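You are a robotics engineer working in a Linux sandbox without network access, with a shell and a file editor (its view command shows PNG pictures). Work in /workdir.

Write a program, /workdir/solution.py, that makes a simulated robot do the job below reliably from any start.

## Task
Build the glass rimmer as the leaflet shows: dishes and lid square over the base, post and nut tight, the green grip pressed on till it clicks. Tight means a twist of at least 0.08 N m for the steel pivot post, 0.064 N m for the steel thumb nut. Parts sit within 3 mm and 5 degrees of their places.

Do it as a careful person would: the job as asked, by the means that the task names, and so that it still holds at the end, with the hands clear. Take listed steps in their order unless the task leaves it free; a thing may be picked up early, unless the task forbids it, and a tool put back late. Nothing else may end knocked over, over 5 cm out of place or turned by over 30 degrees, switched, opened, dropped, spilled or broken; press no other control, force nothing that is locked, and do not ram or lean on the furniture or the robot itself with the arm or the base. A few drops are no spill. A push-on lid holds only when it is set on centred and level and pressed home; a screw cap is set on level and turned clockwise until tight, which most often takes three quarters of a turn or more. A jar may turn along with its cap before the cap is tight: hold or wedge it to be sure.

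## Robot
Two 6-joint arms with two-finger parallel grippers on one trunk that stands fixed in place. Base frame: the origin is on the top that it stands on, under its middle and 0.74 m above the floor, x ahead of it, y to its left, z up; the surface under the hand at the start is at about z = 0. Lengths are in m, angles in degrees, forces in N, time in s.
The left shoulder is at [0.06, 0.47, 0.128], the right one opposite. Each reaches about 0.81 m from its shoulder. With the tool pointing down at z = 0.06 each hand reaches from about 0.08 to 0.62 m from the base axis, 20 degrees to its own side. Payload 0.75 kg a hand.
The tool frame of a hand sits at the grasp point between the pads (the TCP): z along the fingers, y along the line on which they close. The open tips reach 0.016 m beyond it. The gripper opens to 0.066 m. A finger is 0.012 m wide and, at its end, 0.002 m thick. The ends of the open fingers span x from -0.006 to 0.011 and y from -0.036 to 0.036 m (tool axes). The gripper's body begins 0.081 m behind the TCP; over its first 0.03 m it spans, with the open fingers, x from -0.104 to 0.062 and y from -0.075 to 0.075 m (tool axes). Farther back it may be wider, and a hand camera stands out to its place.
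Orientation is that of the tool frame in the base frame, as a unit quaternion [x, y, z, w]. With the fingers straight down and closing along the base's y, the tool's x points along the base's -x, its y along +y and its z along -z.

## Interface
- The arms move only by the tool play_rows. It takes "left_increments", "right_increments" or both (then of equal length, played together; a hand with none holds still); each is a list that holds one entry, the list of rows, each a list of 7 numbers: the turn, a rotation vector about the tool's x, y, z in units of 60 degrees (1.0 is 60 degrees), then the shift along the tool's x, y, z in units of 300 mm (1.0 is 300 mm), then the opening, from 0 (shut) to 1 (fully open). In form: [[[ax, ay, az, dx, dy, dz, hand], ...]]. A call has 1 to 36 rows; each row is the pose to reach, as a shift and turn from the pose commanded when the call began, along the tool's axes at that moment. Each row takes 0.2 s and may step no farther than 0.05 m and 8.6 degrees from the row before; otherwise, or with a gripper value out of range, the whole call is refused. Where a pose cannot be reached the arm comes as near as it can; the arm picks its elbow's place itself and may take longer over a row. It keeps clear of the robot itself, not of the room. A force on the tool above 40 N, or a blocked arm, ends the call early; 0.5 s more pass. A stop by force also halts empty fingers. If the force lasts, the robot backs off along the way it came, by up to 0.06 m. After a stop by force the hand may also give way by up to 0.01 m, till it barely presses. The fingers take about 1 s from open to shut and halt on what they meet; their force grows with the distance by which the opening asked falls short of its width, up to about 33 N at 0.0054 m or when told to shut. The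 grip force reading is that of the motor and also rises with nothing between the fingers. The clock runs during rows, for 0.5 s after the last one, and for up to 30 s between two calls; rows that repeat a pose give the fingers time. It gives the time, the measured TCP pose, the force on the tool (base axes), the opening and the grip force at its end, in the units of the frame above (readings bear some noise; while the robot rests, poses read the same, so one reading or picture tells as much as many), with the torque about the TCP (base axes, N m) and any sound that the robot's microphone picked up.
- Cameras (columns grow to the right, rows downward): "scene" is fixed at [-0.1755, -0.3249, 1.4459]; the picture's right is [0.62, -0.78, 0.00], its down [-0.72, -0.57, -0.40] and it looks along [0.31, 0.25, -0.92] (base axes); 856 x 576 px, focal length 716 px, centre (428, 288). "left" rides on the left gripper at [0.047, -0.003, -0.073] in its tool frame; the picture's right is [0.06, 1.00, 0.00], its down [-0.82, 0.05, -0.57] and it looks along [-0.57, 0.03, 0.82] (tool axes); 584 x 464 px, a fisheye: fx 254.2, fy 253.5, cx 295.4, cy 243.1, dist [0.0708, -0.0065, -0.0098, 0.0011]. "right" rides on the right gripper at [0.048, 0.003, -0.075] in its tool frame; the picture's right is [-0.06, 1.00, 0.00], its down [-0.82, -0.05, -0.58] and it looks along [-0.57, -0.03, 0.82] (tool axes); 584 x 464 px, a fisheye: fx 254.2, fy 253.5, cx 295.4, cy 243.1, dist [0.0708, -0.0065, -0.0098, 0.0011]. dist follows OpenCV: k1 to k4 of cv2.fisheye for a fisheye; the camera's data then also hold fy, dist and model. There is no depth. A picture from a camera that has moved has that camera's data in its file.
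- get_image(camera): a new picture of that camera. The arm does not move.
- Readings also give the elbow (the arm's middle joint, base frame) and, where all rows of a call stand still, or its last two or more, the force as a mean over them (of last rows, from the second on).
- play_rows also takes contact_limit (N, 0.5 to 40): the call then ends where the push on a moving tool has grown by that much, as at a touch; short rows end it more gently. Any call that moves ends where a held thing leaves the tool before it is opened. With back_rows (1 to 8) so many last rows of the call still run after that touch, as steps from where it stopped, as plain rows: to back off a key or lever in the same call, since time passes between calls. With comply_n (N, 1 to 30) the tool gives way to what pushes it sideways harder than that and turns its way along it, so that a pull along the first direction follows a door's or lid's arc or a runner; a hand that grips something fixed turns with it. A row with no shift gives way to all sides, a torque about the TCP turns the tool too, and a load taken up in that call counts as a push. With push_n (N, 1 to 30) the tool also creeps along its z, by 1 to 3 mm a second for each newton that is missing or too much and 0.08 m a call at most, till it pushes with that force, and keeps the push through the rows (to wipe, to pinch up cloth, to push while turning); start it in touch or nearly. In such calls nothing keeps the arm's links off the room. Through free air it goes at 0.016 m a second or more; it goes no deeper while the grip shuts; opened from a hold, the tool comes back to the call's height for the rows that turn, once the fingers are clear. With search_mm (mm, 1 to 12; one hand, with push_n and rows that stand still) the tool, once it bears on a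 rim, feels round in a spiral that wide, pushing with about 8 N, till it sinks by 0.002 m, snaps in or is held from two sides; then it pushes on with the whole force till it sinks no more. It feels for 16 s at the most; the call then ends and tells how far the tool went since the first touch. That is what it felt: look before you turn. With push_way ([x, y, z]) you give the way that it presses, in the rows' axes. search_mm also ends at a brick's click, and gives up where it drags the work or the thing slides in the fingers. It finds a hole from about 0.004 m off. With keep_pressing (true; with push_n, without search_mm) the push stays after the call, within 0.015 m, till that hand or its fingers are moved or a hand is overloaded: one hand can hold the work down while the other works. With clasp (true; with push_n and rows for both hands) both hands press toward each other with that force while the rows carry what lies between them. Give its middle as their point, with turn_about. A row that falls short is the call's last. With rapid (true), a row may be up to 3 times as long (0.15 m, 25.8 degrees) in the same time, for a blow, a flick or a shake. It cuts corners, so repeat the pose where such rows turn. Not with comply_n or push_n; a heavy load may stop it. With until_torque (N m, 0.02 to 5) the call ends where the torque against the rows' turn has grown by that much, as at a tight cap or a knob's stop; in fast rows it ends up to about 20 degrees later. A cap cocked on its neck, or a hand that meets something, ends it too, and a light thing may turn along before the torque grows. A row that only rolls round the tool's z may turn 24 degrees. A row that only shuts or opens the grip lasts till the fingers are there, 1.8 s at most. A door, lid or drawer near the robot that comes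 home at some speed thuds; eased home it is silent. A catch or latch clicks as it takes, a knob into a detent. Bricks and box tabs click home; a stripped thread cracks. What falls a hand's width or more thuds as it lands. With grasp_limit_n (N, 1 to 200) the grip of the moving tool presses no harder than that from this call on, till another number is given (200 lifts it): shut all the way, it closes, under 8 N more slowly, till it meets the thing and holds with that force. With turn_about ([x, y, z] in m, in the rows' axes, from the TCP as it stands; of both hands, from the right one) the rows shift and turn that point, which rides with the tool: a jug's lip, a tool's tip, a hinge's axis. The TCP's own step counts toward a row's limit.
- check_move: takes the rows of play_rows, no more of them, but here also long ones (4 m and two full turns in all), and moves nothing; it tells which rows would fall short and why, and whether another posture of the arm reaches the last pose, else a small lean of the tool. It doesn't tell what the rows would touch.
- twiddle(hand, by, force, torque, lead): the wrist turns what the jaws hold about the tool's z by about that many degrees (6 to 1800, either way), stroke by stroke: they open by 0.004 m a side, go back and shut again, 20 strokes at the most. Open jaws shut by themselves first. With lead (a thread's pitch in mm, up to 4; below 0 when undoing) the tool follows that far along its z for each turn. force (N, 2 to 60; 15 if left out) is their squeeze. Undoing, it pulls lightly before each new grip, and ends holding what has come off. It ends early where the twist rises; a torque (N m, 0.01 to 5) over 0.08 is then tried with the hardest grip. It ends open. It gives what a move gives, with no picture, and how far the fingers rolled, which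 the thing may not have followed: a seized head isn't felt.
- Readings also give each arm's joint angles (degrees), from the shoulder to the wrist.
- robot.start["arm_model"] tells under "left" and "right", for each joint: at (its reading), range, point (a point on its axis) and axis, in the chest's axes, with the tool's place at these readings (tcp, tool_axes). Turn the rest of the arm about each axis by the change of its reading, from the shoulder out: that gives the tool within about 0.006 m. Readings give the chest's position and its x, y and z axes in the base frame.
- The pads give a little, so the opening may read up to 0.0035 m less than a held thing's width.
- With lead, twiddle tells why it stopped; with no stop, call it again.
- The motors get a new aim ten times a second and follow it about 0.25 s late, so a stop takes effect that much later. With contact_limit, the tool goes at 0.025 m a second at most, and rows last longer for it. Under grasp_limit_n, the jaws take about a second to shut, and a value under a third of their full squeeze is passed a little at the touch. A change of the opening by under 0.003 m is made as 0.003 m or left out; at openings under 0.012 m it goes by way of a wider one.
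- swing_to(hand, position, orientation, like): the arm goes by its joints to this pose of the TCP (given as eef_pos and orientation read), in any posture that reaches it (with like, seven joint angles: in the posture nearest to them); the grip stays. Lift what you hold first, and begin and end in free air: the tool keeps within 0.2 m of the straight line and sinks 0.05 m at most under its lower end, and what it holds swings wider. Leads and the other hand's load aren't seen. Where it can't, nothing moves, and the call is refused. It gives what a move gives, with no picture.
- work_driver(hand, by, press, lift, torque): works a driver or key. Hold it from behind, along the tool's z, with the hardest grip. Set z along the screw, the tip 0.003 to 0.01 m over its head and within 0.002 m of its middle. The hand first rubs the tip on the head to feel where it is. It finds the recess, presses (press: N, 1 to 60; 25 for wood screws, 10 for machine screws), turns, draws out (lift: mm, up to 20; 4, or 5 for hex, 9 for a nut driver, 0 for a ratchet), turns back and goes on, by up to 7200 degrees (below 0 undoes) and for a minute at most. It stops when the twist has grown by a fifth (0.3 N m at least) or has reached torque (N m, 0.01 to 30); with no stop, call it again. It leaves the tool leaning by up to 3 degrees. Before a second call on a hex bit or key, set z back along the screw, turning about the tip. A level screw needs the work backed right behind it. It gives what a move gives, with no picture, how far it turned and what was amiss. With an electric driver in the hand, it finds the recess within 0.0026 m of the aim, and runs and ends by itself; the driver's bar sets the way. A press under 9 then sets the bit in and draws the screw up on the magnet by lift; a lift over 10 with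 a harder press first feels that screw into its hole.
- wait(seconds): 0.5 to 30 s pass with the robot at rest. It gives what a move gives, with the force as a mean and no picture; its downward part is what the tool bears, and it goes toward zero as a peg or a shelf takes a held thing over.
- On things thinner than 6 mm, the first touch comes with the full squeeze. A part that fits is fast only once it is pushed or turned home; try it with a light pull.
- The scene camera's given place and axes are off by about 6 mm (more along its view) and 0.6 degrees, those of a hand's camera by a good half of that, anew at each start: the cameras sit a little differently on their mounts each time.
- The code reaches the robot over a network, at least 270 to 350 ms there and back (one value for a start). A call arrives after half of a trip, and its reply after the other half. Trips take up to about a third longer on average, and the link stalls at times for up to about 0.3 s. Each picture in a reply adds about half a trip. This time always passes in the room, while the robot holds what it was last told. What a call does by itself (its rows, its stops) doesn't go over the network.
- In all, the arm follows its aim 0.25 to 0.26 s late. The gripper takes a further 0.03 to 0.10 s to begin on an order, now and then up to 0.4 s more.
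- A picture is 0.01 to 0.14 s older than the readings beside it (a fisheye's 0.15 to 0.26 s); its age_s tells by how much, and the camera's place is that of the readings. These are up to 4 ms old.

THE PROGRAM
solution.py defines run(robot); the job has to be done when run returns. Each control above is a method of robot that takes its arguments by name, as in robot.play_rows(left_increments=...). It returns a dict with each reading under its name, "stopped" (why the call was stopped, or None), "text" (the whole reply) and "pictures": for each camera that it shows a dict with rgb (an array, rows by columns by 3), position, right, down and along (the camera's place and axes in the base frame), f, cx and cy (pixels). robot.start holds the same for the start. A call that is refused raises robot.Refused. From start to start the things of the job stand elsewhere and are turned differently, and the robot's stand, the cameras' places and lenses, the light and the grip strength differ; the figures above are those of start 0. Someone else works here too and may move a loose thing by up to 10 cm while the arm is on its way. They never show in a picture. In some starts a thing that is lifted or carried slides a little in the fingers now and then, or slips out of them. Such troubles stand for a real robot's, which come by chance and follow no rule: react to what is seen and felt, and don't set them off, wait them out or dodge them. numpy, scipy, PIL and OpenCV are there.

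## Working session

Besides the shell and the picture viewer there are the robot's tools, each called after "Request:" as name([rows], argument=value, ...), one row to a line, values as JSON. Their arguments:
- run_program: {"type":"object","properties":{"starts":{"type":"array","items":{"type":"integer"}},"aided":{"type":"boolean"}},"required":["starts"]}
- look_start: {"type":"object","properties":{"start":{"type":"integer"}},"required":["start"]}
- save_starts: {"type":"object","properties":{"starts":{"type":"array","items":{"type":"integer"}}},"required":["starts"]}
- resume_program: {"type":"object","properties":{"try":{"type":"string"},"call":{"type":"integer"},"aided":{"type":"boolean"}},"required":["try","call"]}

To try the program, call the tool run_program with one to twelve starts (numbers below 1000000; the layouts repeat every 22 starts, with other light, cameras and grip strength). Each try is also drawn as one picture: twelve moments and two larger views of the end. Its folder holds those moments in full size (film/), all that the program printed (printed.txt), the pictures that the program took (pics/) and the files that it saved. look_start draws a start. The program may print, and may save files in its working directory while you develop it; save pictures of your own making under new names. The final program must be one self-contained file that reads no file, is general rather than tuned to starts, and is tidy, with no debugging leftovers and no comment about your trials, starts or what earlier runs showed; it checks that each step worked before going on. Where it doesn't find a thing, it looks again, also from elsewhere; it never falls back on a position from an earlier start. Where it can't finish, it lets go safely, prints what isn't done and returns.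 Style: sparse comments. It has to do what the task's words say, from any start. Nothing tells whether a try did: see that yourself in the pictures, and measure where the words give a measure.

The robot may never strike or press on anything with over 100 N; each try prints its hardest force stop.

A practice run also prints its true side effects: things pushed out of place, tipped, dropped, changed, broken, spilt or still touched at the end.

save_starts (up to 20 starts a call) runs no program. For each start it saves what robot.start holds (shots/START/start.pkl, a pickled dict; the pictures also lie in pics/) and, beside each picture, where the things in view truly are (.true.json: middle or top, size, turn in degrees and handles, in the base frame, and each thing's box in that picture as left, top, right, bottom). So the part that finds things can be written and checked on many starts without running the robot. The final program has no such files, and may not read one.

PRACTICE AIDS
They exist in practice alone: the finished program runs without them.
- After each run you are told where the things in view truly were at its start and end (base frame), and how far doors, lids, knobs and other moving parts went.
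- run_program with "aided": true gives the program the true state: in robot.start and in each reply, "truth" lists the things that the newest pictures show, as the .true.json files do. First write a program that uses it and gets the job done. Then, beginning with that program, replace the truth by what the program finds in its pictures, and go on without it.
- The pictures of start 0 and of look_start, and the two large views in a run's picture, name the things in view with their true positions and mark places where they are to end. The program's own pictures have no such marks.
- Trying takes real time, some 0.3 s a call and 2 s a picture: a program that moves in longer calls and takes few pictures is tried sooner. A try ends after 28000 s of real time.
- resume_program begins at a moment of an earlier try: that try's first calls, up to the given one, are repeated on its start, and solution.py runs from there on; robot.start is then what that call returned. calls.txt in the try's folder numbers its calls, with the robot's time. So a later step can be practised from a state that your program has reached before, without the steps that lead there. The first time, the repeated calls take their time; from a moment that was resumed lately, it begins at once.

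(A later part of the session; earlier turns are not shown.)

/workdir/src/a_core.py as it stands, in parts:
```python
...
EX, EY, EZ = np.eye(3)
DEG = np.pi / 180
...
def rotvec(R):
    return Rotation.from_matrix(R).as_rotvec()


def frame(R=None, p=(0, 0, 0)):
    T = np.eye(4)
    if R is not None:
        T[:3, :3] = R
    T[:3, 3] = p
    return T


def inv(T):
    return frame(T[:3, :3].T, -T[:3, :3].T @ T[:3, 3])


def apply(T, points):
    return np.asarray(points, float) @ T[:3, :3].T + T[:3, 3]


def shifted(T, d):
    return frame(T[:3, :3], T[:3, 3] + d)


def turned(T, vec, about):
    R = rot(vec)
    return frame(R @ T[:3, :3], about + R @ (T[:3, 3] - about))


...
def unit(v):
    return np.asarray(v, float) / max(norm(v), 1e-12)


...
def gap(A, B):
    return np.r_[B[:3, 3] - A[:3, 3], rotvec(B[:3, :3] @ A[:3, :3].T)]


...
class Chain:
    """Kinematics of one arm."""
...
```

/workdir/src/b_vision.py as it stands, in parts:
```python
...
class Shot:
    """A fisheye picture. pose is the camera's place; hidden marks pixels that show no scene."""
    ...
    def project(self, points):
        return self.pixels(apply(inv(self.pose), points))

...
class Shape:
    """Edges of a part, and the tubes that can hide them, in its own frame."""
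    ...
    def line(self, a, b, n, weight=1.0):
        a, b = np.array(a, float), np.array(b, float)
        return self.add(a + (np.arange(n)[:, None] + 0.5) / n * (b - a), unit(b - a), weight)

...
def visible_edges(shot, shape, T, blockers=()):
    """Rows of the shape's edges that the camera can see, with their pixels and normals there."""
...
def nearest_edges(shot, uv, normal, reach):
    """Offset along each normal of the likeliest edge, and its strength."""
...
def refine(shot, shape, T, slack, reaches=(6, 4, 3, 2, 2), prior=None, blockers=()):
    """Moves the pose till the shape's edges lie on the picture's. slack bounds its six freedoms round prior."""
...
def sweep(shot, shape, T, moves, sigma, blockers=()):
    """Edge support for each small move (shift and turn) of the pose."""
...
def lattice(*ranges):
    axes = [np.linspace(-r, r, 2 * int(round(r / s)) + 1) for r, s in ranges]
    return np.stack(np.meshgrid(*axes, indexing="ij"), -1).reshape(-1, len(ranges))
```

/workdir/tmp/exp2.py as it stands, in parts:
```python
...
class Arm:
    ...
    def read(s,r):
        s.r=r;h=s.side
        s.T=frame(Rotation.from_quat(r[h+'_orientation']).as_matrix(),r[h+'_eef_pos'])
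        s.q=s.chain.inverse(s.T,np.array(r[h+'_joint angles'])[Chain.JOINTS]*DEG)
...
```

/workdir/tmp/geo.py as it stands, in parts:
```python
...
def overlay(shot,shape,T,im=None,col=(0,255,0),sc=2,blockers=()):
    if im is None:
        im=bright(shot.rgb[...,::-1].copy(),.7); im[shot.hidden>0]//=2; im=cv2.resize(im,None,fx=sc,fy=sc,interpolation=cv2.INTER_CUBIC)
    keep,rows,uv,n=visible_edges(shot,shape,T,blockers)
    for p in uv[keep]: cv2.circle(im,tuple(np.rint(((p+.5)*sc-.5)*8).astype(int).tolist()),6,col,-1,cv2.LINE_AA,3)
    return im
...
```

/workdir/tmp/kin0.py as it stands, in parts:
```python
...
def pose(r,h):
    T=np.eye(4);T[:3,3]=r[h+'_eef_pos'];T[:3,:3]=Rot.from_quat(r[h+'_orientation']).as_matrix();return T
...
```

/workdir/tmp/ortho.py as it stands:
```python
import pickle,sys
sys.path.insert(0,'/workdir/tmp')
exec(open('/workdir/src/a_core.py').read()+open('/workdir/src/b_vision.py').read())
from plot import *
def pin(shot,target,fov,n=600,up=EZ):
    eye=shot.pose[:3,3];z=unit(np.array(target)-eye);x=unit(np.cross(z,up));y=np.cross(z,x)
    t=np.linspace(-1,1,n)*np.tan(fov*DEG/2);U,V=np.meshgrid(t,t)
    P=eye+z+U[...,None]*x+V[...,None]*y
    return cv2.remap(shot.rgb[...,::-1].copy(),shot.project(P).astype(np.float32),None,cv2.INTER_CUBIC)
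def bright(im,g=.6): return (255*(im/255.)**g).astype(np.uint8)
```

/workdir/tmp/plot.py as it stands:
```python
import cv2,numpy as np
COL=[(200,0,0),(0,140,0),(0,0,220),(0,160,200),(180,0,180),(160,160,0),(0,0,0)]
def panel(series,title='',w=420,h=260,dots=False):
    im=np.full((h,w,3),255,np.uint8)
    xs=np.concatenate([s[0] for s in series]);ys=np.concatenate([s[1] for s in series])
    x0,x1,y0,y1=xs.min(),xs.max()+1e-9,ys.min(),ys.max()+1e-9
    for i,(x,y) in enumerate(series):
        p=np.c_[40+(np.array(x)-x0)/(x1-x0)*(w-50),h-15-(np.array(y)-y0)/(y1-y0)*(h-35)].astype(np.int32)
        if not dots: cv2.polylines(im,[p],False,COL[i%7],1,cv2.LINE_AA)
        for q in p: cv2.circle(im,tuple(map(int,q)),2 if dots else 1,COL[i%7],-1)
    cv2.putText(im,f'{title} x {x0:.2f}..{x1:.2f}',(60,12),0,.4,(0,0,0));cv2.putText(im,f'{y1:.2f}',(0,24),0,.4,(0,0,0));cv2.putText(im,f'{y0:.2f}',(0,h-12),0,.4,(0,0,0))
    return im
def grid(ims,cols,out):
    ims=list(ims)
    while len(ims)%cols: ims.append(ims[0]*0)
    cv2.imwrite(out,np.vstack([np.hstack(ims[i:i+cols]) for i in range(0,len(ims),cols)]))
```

View /workdir/tmp/a.png

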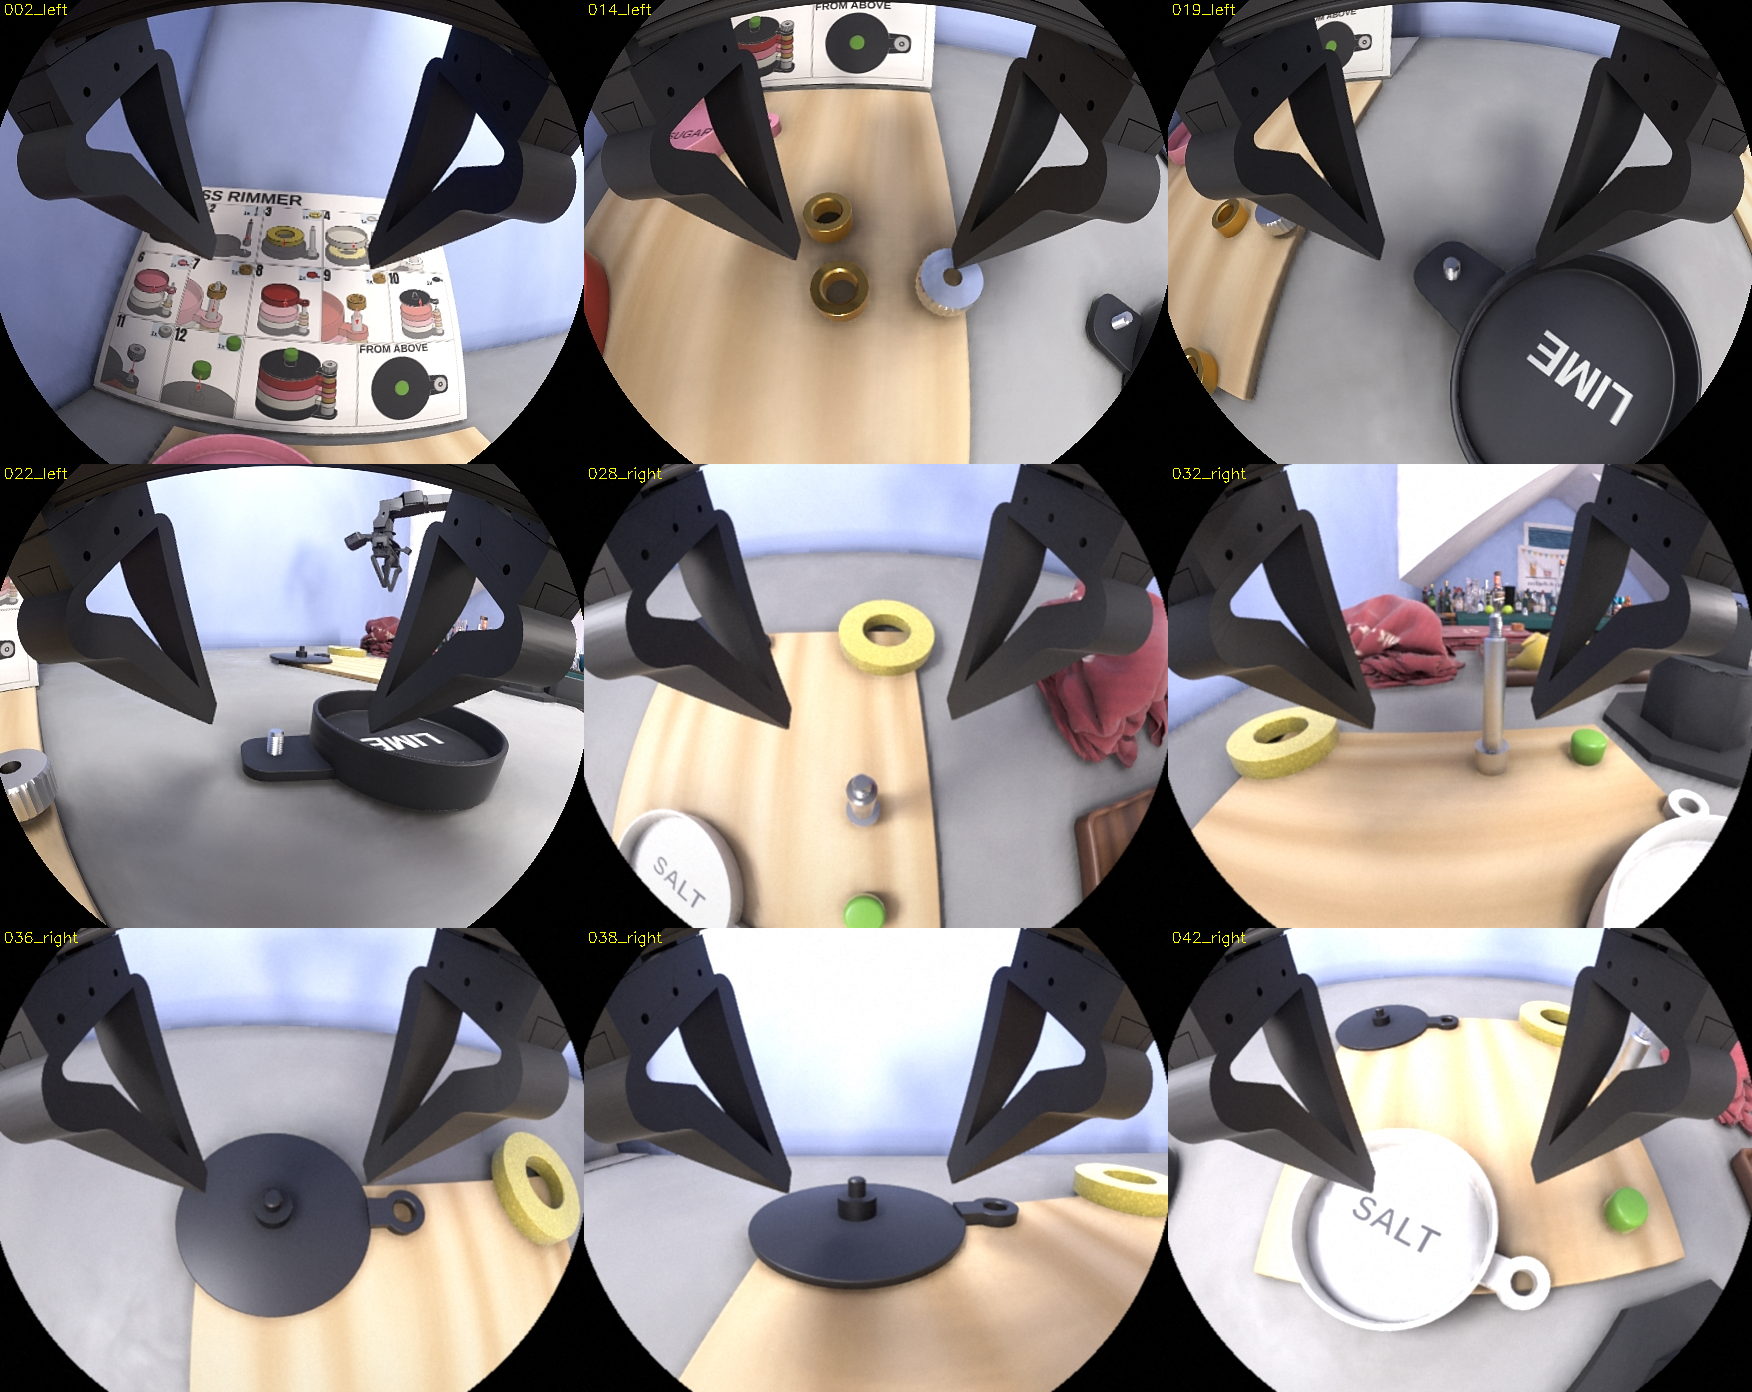

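```bash
cd /workdir
cat > tmp/f1.py <<'E'
exec(open('/workdir/tmp/geo.py').read())
start,LOG,FR=pickle.load(open('/workdir/runs/007_start1/log.pkl','rb'))
for h in('left','right'):
    ch=Chain(start,h);print(ch.limits/DEG)
E=[e for e in LOG if e['tag']=='fingers' and e['side']=='left']
print([e['g'] for e in E])
ims=[]
for e in (E[0],E[2],E[4]):
    im=bright(e['pic']['rgb'][::-1,::-1,::-1].copy(),.5)[:300]
    im=cv2.resize(im,None,fx=3,fy=3,interpolation=cv2.INTER_CUBIC)
    ims.append(im)
im=np.vstack([ims[0],ims[2]])
cv2.imwrite('tmp/a.png',im)
print(inv(E[0]['T'])@Shot(E[0]['pic']).pose)
E
python tmp/f1.py
```

```text
[[-175.  175.]
 [-104.   70.]
 [   2.  178.]
 [-175.  175.]
 [-105.  126.]
 [-175.  175.]]
[[-175.  175.]
 [-104.   70.]
 [   2.  178.]
 [-175.  175.]
 [-105.  126.]
 [-175.  175.]]
[0.066, 0.0461, 0.026, 0.0129, 0.0, 0.066]
[[ 0.06 -0.82 -0.57  0.05]
 [ 1.    0.05  0.04 -0.  ]
 [-0.   -0.57  0.82 -0.07]
 [ 0.    0.    0.    1.  ]]
```

View /workdir/tmp/a.png

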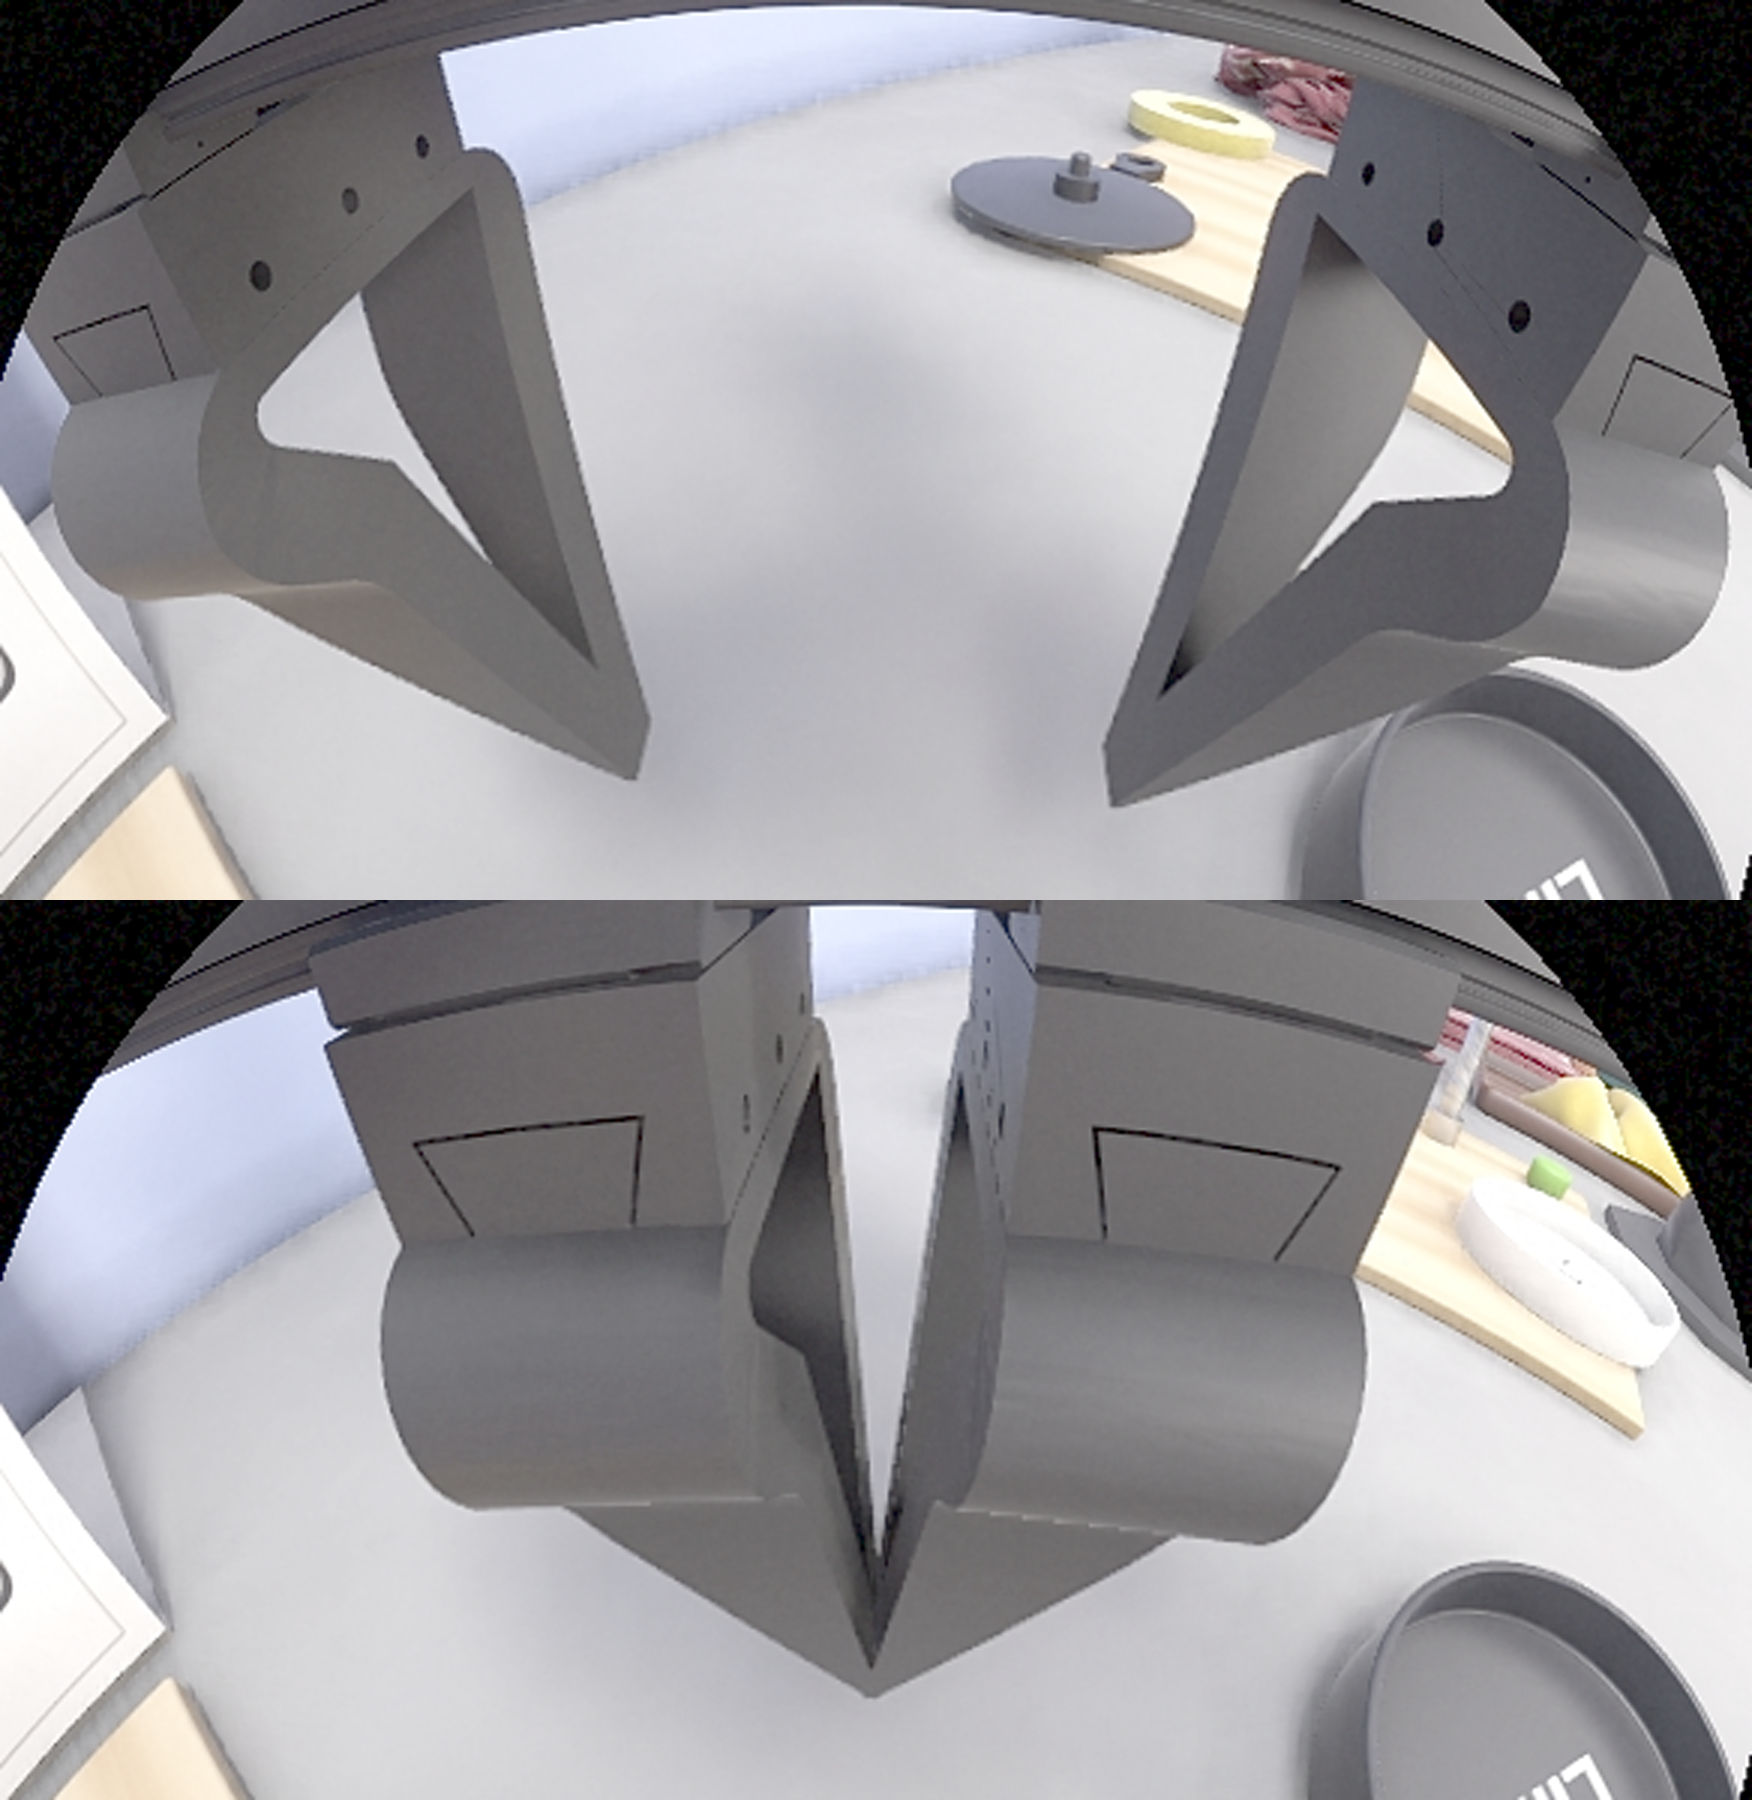

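```bash
cd /workdir && cat > tmp/f2.py <<'E'
exec(open('/workdir/tmp/geo.py').read())
start,LOG,FR=pickle.load(open('/workdir/runs/007_start1/log.pkl','rb'))
E=[e for e in LOG if e['tag']=='fingers' and e['side']=='left']
s=Shot(E[0]['pic']);s.pose=inv(E[0]['T'])@s.pose
def px(p): return np.array([583-((p[0]+.5)/3-.5),463-((p[1]+.5)/3-.5)])
P={'tipnear':[(634,779),(1113,806),(872,797),(872,797)],'tipfar':[(650,718),(1104,745),None,None],'fartop':[(520,190),(1278,195),(828,135),(958,140)],
'block':[(440,52),(1352,78),None,None],'nearbulge':[(228,595),(1510,662),None,None],'nearbulge0':[None,None,(565,608),(1175,640)],'bulgeout':[(52,480),(1728,540),(382,450),(1367,470)],
'bulgebot':[(120,595),(1630,668),(480,608),(1265,643)],'bulgetop':[(70,405),(1715,465),(400,345),(1355,375)],'bend':[(375,582),(1395,630),(800,598),(935,603)],
'bulgein':[(200,450),(1568,500),(722,400),(1003,420)],'blockout':[None,None,(327,145),(1440,160)],'blockout2':[None,None,(310,60),(1460,75)],'blockin':[(140,200),(1645,240),(695,80),(1038,80)],'bulgeinbot':[(290,582),(1480,640),(765,598),(960,605)]}
for k,v in P.items():
    def res(x):
        r=[]
        for p,sg,g in zip(v,(1,-1,1,-1),(.033,.033,0,0)):
            if p: r.append(s.project(np.array([x[0],sg*(x[1]+g)+x[3],x[2]]))-px(p))
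        return np.r_[np.concatenate(r),x[3]/.002]
    o=least_squares(res,[0,.01,-.02,0],x_scale=.01);print(k,o.x*1e3,np.abs(o.fun).max().round(1))
E
python tmp/f2.py
```

```text
tipnear [ 3.97  0.   19.32 -1.31] 0.7
tipfar [-43.46  22.88  85.26  -0.  ] 0.6
fartop [-30.43   6.26 -49.82  -1.09] 7.2
block [-48.97  21.5  -61.22   0.  ] 0.5
nearbulge [ 19.21  14.79 -38.17   0.  ] 1.1
nearbulge0 [-4.49 35.23 -7.66  0.  ] 0.5
bulgeout [ 19.64  25.   -52.56  -1.16] 3.8
bulgebot [ 22.52  22.35 -42.31  -1.33] 3.0
bulgetop [ 14.64  25.23 -55.27  -1.11] 1.6
bend [ 15.98   4.35 -36.28  -1.53] 1.7
bulgein [ 19.34   6.33 -53.39  -1.22] 3.2
blockout [ -3.83  38.9  -63.11  -0.  ] 1.5
blockout2 [ -4.97  38.88 -69.47  -0.  ] 0.7
blockin [ 14.01   6.83 -67.    -1.06] 1.9
bulgeinbot [ 21.36   5.24 -42.6   -1.51] 1.9
```

```bash
cd /workdir && cat > tmp/f3.py <<'E'
exec(open('/workdir/tmp/geo.py').read())
import glob
def fshape(g,w):
    s=Shape()
    for sg in(1,-1):
        P=lambda x,y,z:(x,sg*(y+w/2),z)
        s.line(P(g['fx0'],g['fy0'],.014),P(g['fx1'],g['fy1'],-.045),30)
        s.line(P(g['nx0'],g['ny0'],.014),P(g['nx1'],g['ny1'],-.006),20)
        if w>.02: s.line(P(-.005,g['ty'],g['tz']),P(.005,g['ty'],g['tz']),6)
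    return s
G=dict(fx0=-.0066,fy0=.0002,fx1=-.026,fy1=.0055,nx0=.0064,ny0=.003,nx1=.0105,ny1=.013,ty=0.,tz=.016)
cams=[]
for st in(1,23,27,9):
    start,LOG,FR=pickle.load(open(f'/workdir/runs/007_start{st}/log.pkl','rb'))
    for h in('left','right'):
        L=[]
        for e in LOG:
            if e['tag']=='fingers' and e['side']==h and e['g']>.01:
                s=Shot(e['pic']);s.pose=inv(e['T'])@s.pose;L.append((s,e['g']))
        for s,w in L: s.pose=L[0][0].pose
        cams.append([L,np.eye(4),(st,h)])
for st in range(40):
    S=pickle.load(open(f'/workdir/shots/{st}/start.pkl','rb'))
    for h in('left','right'):
        s=Shot(S['pictures'][h]);s.pose=inv(frame(Rotation.from_quat(S[h+'_orientation']).as_matrix(),S[h+'_eef_pos']))@s.pose
        cams.append([[(s,S[h+'_grip_width'])],np.eye(4),(st,h)])
def init(c):
    s,w=c[0][0];sh=fshape(G,w);mv=lattice((.009,.001),(.009,.001),(.012,.001));mv=np.c_[mv,0*mv]
    sc=sweep(s,sh,np.eye(4),mv,2);c[1]=frame(None,mv[sc.argmax(),:3]);return sc.max()
def show():
    ims=[]
    for c in cams[:2]+cams[8:12]:
        for s,w in (c[0][0],c[0][2]) if len(c[0])>1 else c[0]:
            ims.append(overlay(s,fshape(G,w),c[1],sc=2)[::-1,::-1][100:600,200:1000])
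    cv2.imwrite('tmp/a.png',np.vstack([np.hstack(ims[i:i+2]) for i in range(0,6,2)]))
for c in cams: init(c)
free=[k for k in G if k not in('ty','tz')]
for it,reach in enumerate((14,12,8,6,4,3,2,2,2)):
    H=np.eye(len(free))/.01**2;b=np.zeros(len(free));back=[];rms=[]
    for c in cams:
        T=c[1];eye=c[0][0][0].pose[:3,3]
        A=np.diag([1/.004**2]*3+[1/.006**2]*3);x=np.r_[apply(T,eye)-eye,rotvec(T[:3,:3])];a=-A@x;B=np.zeros((6,len(free)))
        for s,w in c[0]:
            keep,rows,uv,n=visible_edges(s,fshape(G,w),T);uv,n=uv[keep],n[keep];off,st=nearest_edges(s,uv,n,reach)
            world=apply(T,rows[keep,:3]);slope=np.stack([((s.project(world+e*1e-5)-uv)*n).sum(1)/1e-5 for e in np.eye(3)],1)
            J=np.c_[slope,np.cross(world-eye,slope)]
            K=np.array([((s.project(apply(T,fshape({**G,f:G[f]+1e-5},w).edges[keep,:3]))-uv)*n).sum(1)/1e-5 for f in free]).T
            W=st**2/(st**2+100)/(1+(off/(.4*reach))**2)**2*(1 if len(c[0])>1 else .3)
            A+=J.T@(J*W[:,None]);B+=J.T@(K*W[:,None]);a+=J.T@(W*off);H+=K.T@(K*W[:,None]);b+=K.T@(W*off);rms.append(np.median(np.abs(off)))
        H-=B.T@np.linalg.solve(A,B);b-=B.T@np.linalg.solve(A,a);back.append((A,B,a))
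    d=np.linalg.solve(H,b)
    for f,x in zip(free,d): G[f]+=x
    for c,(A,B,a) in zip(cams,back):
        x=np.linalg.solve(A,a-B@d);c[1]=shifted(turned(c[1],x[3:],c[0][0][0].pose[:3,3]),x[:3])
    print(np.percentile(rms,[50,90,100]),{k:round(float(v)*1e3,2) for k,v in G.items()})
X=np.array([np.r_[c[1][:3,3]*1e3,rotvec(c[1][:3,:3])/DEG] for c in cams])
print(X[:8]);print(X[8::2].mean(0),X[8::2].std(0));print(X[9::2].mean(0),X[9::2].std(0));print(np.abs(X).max(0))
for i,st in enumerate((1,23,27,9)): print(X[8+2*st],X[9+2*st])
show()
E
python tmp/f3.py
```

```text
[0.97 1.3  2.27] {'fx0': -2.8, 'fy0': 0.25, 'fx1': -24.17, 'fy1': 6.23, 'nx0': 8.5, 'ny0': 2.68, 'nx1': 12.54, 'ny1': 11.26, 'ty': 0.0, 'tz': 16.0}
[0.13 0.21 0.31] {'fx0': -2.74, 'fy0': 0.24, 'fx1': -24.22, 'fy1': 6.26, 'nx0': 8.55, 'ny0': 2.94, 'nx1': 12.6, 'ny1': 11.62, 'ty': 0.0, 'tz': 16.0}
[0.11 0.18 0.3 ] {'fx0': -2.69, 'fy0': 0.22, 'fx1': -24.19, 'fy1': 6.25, 'nx0': 8.55, 'ny0': 2.91, 'nx1': 12.56, 'ny1': 11.68, 'ty': 0.0, 'tz': 16.0}
[0.1  0.16 0.25] {'fx0': -2.65, 'fy0': 0.21, 'fx1': -24.15, 'fy1': 6.24, 'nx0': 8.52, 'ny0': 2.85, 'nx1': 12.52, 'ny1': 11.66, 'ty': 0.0, 'tz': 16.0}
[0.1  0.14 0.23] {'fx0': -2.6, 'fy0': 0.19, 'fx1': -24.1, 'fy1': 6.23, 'nx0': 8.49, 'ny0': 2.79, 'nx1': 12.49, 'ny1': 11.6, 'ty': 0.0, 'tz': 16.0}
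[0.1  0.14 0.27] {'fx0': -2.58, 'fy0': 0.2, 'fx1': -24.06, 'fy1': 6.22, 'nx0': 8.49, 'ny0': 2.7, 'nx1': 12.46, 'ny1': 11.59, 'ty': 0.0, 'tz': 16.0}
[0.1  0.14 0.22] {'fx0': -2.56, 'fy0': 0.19, 'fx1': -24.04, 'fy1': 6.21, 'nx0': 8.47, 'ny0': 2.68, 'nx1': 12.44, 'ny1': 11.57, 'ty': 0.0, 'tz': 16.0}
[0.1  0.14 0.23] {'fx0': -2.55, 'fy0': 0.19, 'fx1': -24.03, 'fy1': 6.21, 'nx0': 8.47, 'ny0': 2.67, 'nx1': 12.43, 'ny1': 11.57, 'ty': 0.0, 'tz': 16.0}
[0.1  0.14 0.24] {'fx0': -2.54, 'fy0': 0.19, 'fx1': -24.03, 'fy1': 6.21, 'nx0': 8.46, 'ny0': 2.67, 'nx1': 12.44, 'ny1': 11.56, 'ty': 0.0, 'tz': 16.0}
[[-4.77 -1.1   4.72  0.26  0.22  0.18]
 [-3.18  0.85  0.31 -0.32 -0.24 -0.37]
 [ 0.24 -1.01  4.54 -0.04  0.02  0.6 ]
 [-1.56 -2.8   4.71 -0.05 -0.26 -0.25]
 [-2.43  0.11  5.38 -0.09  0.03  0.35]
 [ 2.53  3.74  2.37 -0.41  0.03 -0.64]
 [-2.64 -3.99  3.59 -0.03  0.   -0.01]
 [-2.24  2.82 -0.05 -0.25 -0.37 -0.34]]
[-0.11  0.21  0.88  0.02  0.02  0.09] [3.24 2.45 3.39 0.1  0.07 0.12]
[ 0.46 -0.13  0.6  -0.07  0.   -0.04] [2.67 1.94 3.96 0.13 0.07 0.16]
[7.45 5.35 9.14 0.41 0.37 0.64]
[-3.8  -1.56  4.61  0.1   0.08  0.08] [-3.7  -0.26  0.33 -0.13 -0.1  -0.1 ]
[ 0.2  -1.77  4.42 -0.09  0.06  0.37] [-2.58 -2.57  4.89  0.01 -0.06 -0.07]
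[-1.83  0.85  5.37 -0.12  0.04  0.18] [ 2.93  2.72  2.71 -0.08  0.09 -0.36]
[-2.15 -3.37  3.67  0.    0.03  0.02] [-1.4   1.94 -0.11 -0.13 -0.11 -0.12]
```

View /workdir/tmp/a.png

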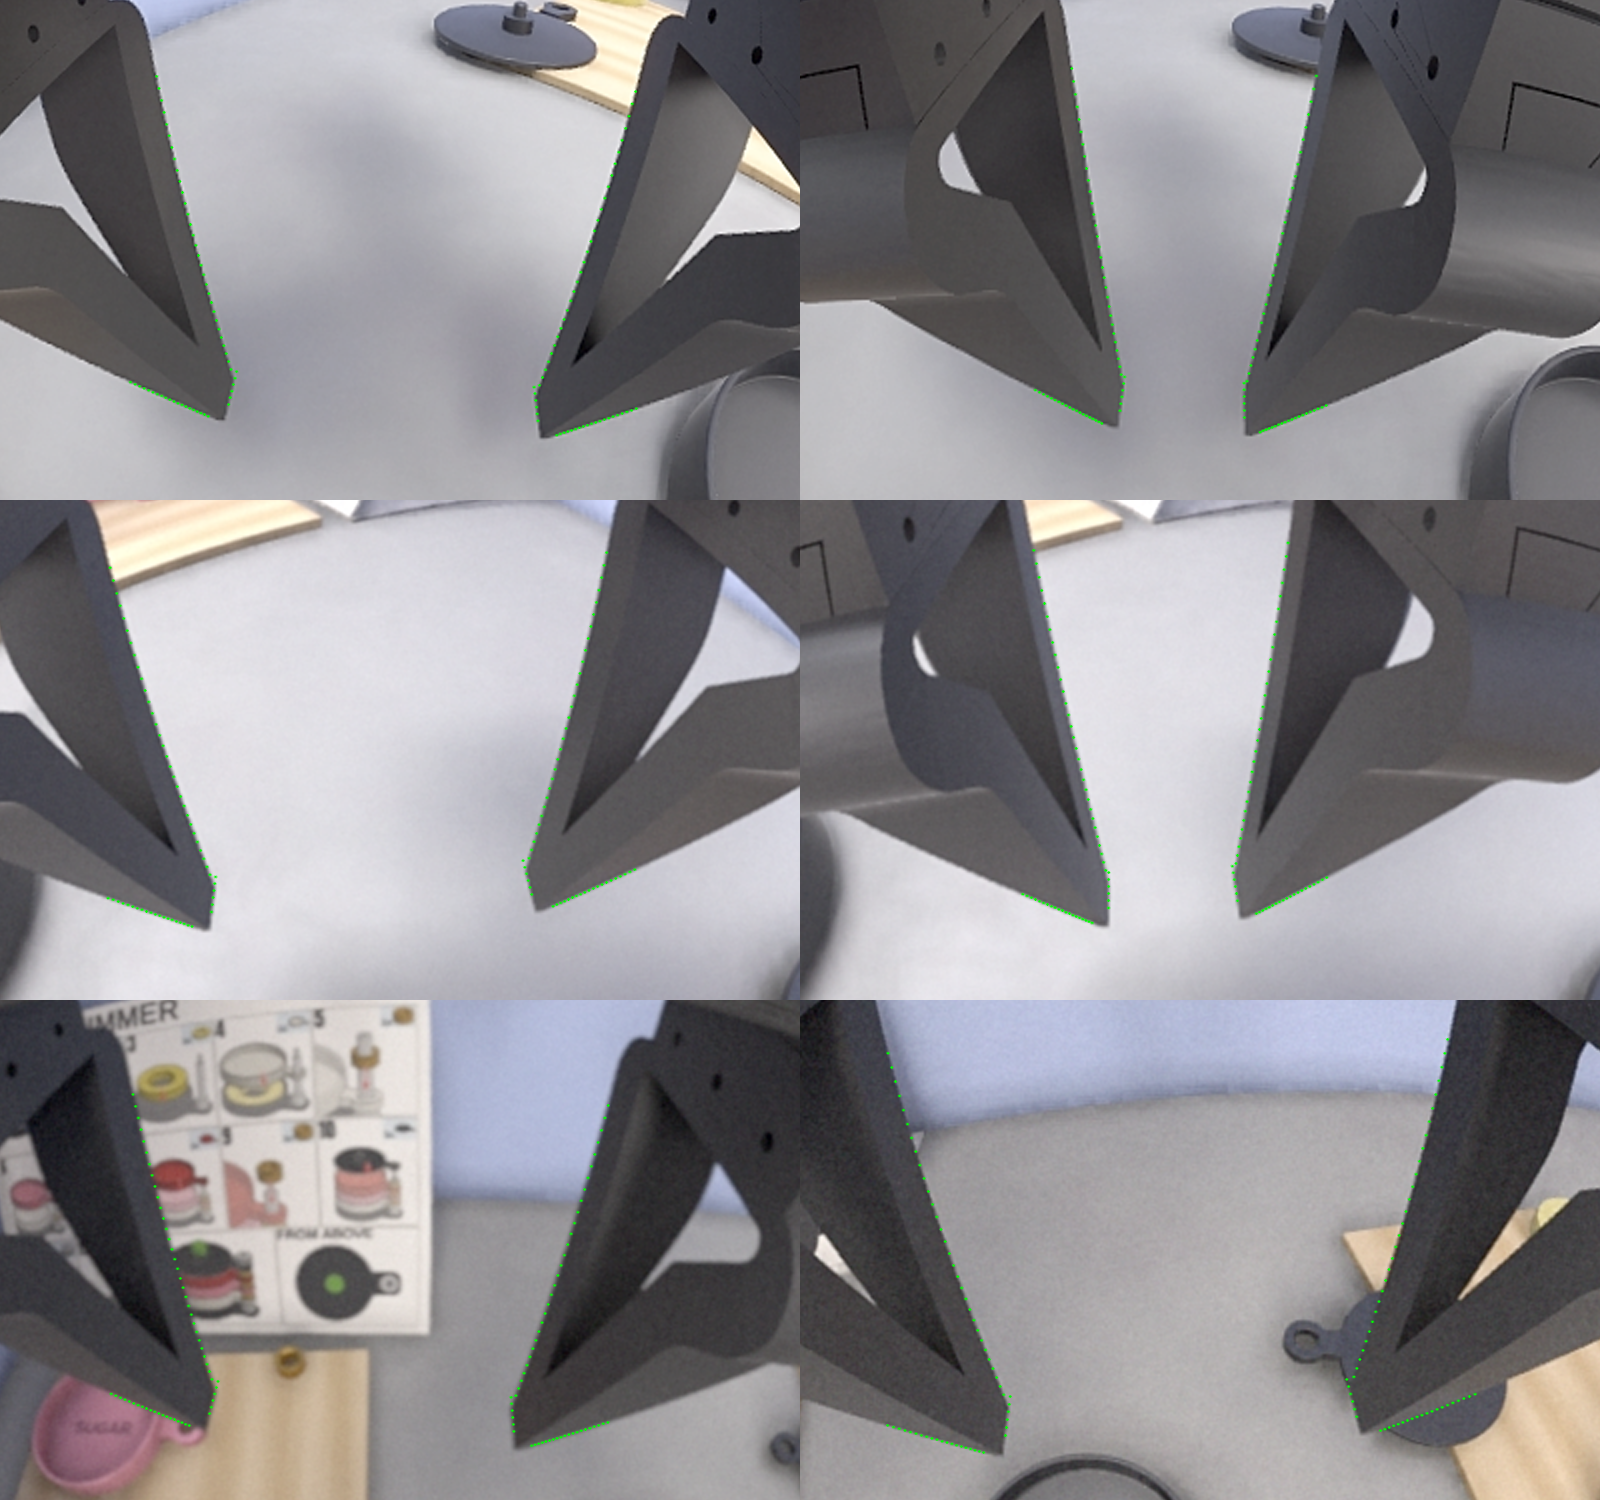

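```bash
cd /workdir && cat > src/c_shapes.py <<'E'


# ---------------------------------------------------------------- the gripper and the parts

FULL = 0.066
TIP = np.array([0.003, 0, 0.016])
BLADE = [(-0.002, 0, 0.016), (0.008, 0, 0.016), (0.008, 0.002, 0.016), (-0.027, 0.007, -0.053),
         (0.0185, 0.0052, -0.039), (0.0185, 0.026, -0.039)]
KNUCKLE = [(x, y, z) for y in (0.006, 0.027) for x, z in ((0.0215, -0.041), (0.026, -0.046), (0.026, -0.056), (0.0185, -0.039))]
CARRIAGE = [(x, y, z) for x in (-0.027, 0.019) for y in (0.007, 0.027) for z in (-0.053, -0.075)]
RAIL = [(x, y, -0.076) for x in (-0.02, 0.02) for y in (-0.09, 0.09)]


def finger_shape(width):
    s = Shape()
    for side in (1, -1):
        at = lambda x, y, z: (x, side * (y + width / 2), z)
        s.line(at(-0.00254, 0.0002, 0.014), at(-0.02403, 0.00621, -0.045), 24)
        s.line(at(0.00846, 0.00267, 0.014), at(0.01244, 0.01156, -0.006), 16)
        s.line(at(-0.001, 0, 0.016), at(0.007, 0, 0.016), 8)
    return s


def gripper_mask(shot, tool, width):
    mask = np.zeros(shot.rgb.shape[:2], np.uint8)
    pieces = [(np.array(p) + (0, width / 2, 0)) * (1, side, 1) for p in (BLADE, KNUCKLE, CARRIAGE) for side in (1, -1)]
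    t = np.linspace(0, 1, 9)[:, None, None, None]
    for p in pieces + [np.array(RAIL)]:
        uv = shot.project(apply(tool, (p[:, None] * t + p[None] * (1 - t)).reshape(-1, 3)))
        cv2.fillConvexPoly(mask, cv2.convexHull(np.rint(uv).astype(np.int32)), 1)
    v, u = np.indices(mask.shape)
    mask[np.hypot(u - shot.centre[0], v - shot.centre[1]) > 282] = 1
    return cv2.dilate(mask, cv2.getStructuringElement(cv2.MORPH_ELLIPSE, (7, 7)))
E
cat > tmp/ortho.py <<'E'
import pickle,sys,glob,time
sys.path.insert(0,'/workdir/tmp')
exec(''.join(open(f).read() for f in sorted(glob.glob('/workdir/src/*.py'))))
from plot import *
def pin(shot,target,fov,n=600,up=EZ):
    eye=shot.pose[:3,3];z=unit(np.array(target)-eye);x=unit(np.cross(z,up));y=np.cross(z,x)
    t=np.linspace(-1,1,n)*np.tan(fov*DEG/2);U,V=np.meshgrid(t,t)
    P=eye+z+U[...,None]*x+V[...,None]*y
    return cv2.remap(shot.rgb[...,::-1].copy(),shot.project(P).astype(np.float32),None,cv2.INTER_CUBIC)
def bright(im,g=.6): return (255*(im/255.)**g).astype(np.uint8)
E
cat > tmp/f4.py <<'E'
exec(open('/workdir/tmp/geo.py').read())
ims=[]
for st,h in((1,'left'),(27,'right'),(9,'left')):
    start,LOG,FR=pickle.load(open(f'/workdir/runs/007_start{st}/log.pkl','rb'))
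    ch=Chain(start,h);print(apply(inv(ch.tool),ch.points[3:])*1e3,ch.axes[5]@ch.tool[:3,:3])
    E=[e for e in LOG if e['tag']=='fingers' and e['side']==h];T=None
    for e in (E[0],E[2],E[4]):
        s=Shot(e['pic']);s.pose=inv(e['T'])@s.pose
        if T is None:
            sh=finger_shape(e['g']);mv=lattice((.012,.0015),(.009,.0015),(.015,.0015));mv=np.c_[mv,0*mv]
            T=frame(None,mv[sweep(s,sh,np.eye(4),mv,2).argmax(),:3]);f=refine(s,sh,T,[.01]*3+[.006]*3);T=f.pose;print(f.score,gap(np.eye(4),T)*1e3)
        m=gripper_mask(s,T,e['g']);im=bright(s.rgb[...,::-1].copy(),.6)
        cv2.drawContours(im,cv2.findContours(m,cv2.RETR_LIST,cv2.CHAIN_APPROX_NONE)[0],-1,(0,255,0),1);ims.append(im[::-1,::-1])
cv2.imwrite('tmp/a.png',np.vstack([np.hstack(ims[i:i+3]) for i in(0,3,6)]))
E
python tmp/f4.py
```

```text
[[  62.49   72.54 -170.71]
 [  -0.07    0.02 -199.74]
 [  -0.04    0.09  -95.02]] [-0.  0. -1.]
0.982380724715016 [-4.76 -1.09  4.73  3.2   2.39  2.3 ]
[[  47.5   -84.57 -175.7 ]
 [  -0.07   -0.02 -199.75]
 [  -0.04   -0.02  -95.02]] [0. 0. 1.]
0.9734424690828454 [ 2.5   3.8   2.47 -4.3   0.3  -8.26]
[[  62.61   72.62 -171.48]
 [  -0.16    0.   -199.74]
 [   0.01    0.08  -95.02]] [-0.  0. -1.]
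0.9400552007039776 [-2.65 -3.94  3.65 -0.01 -0.39  0.55]
```

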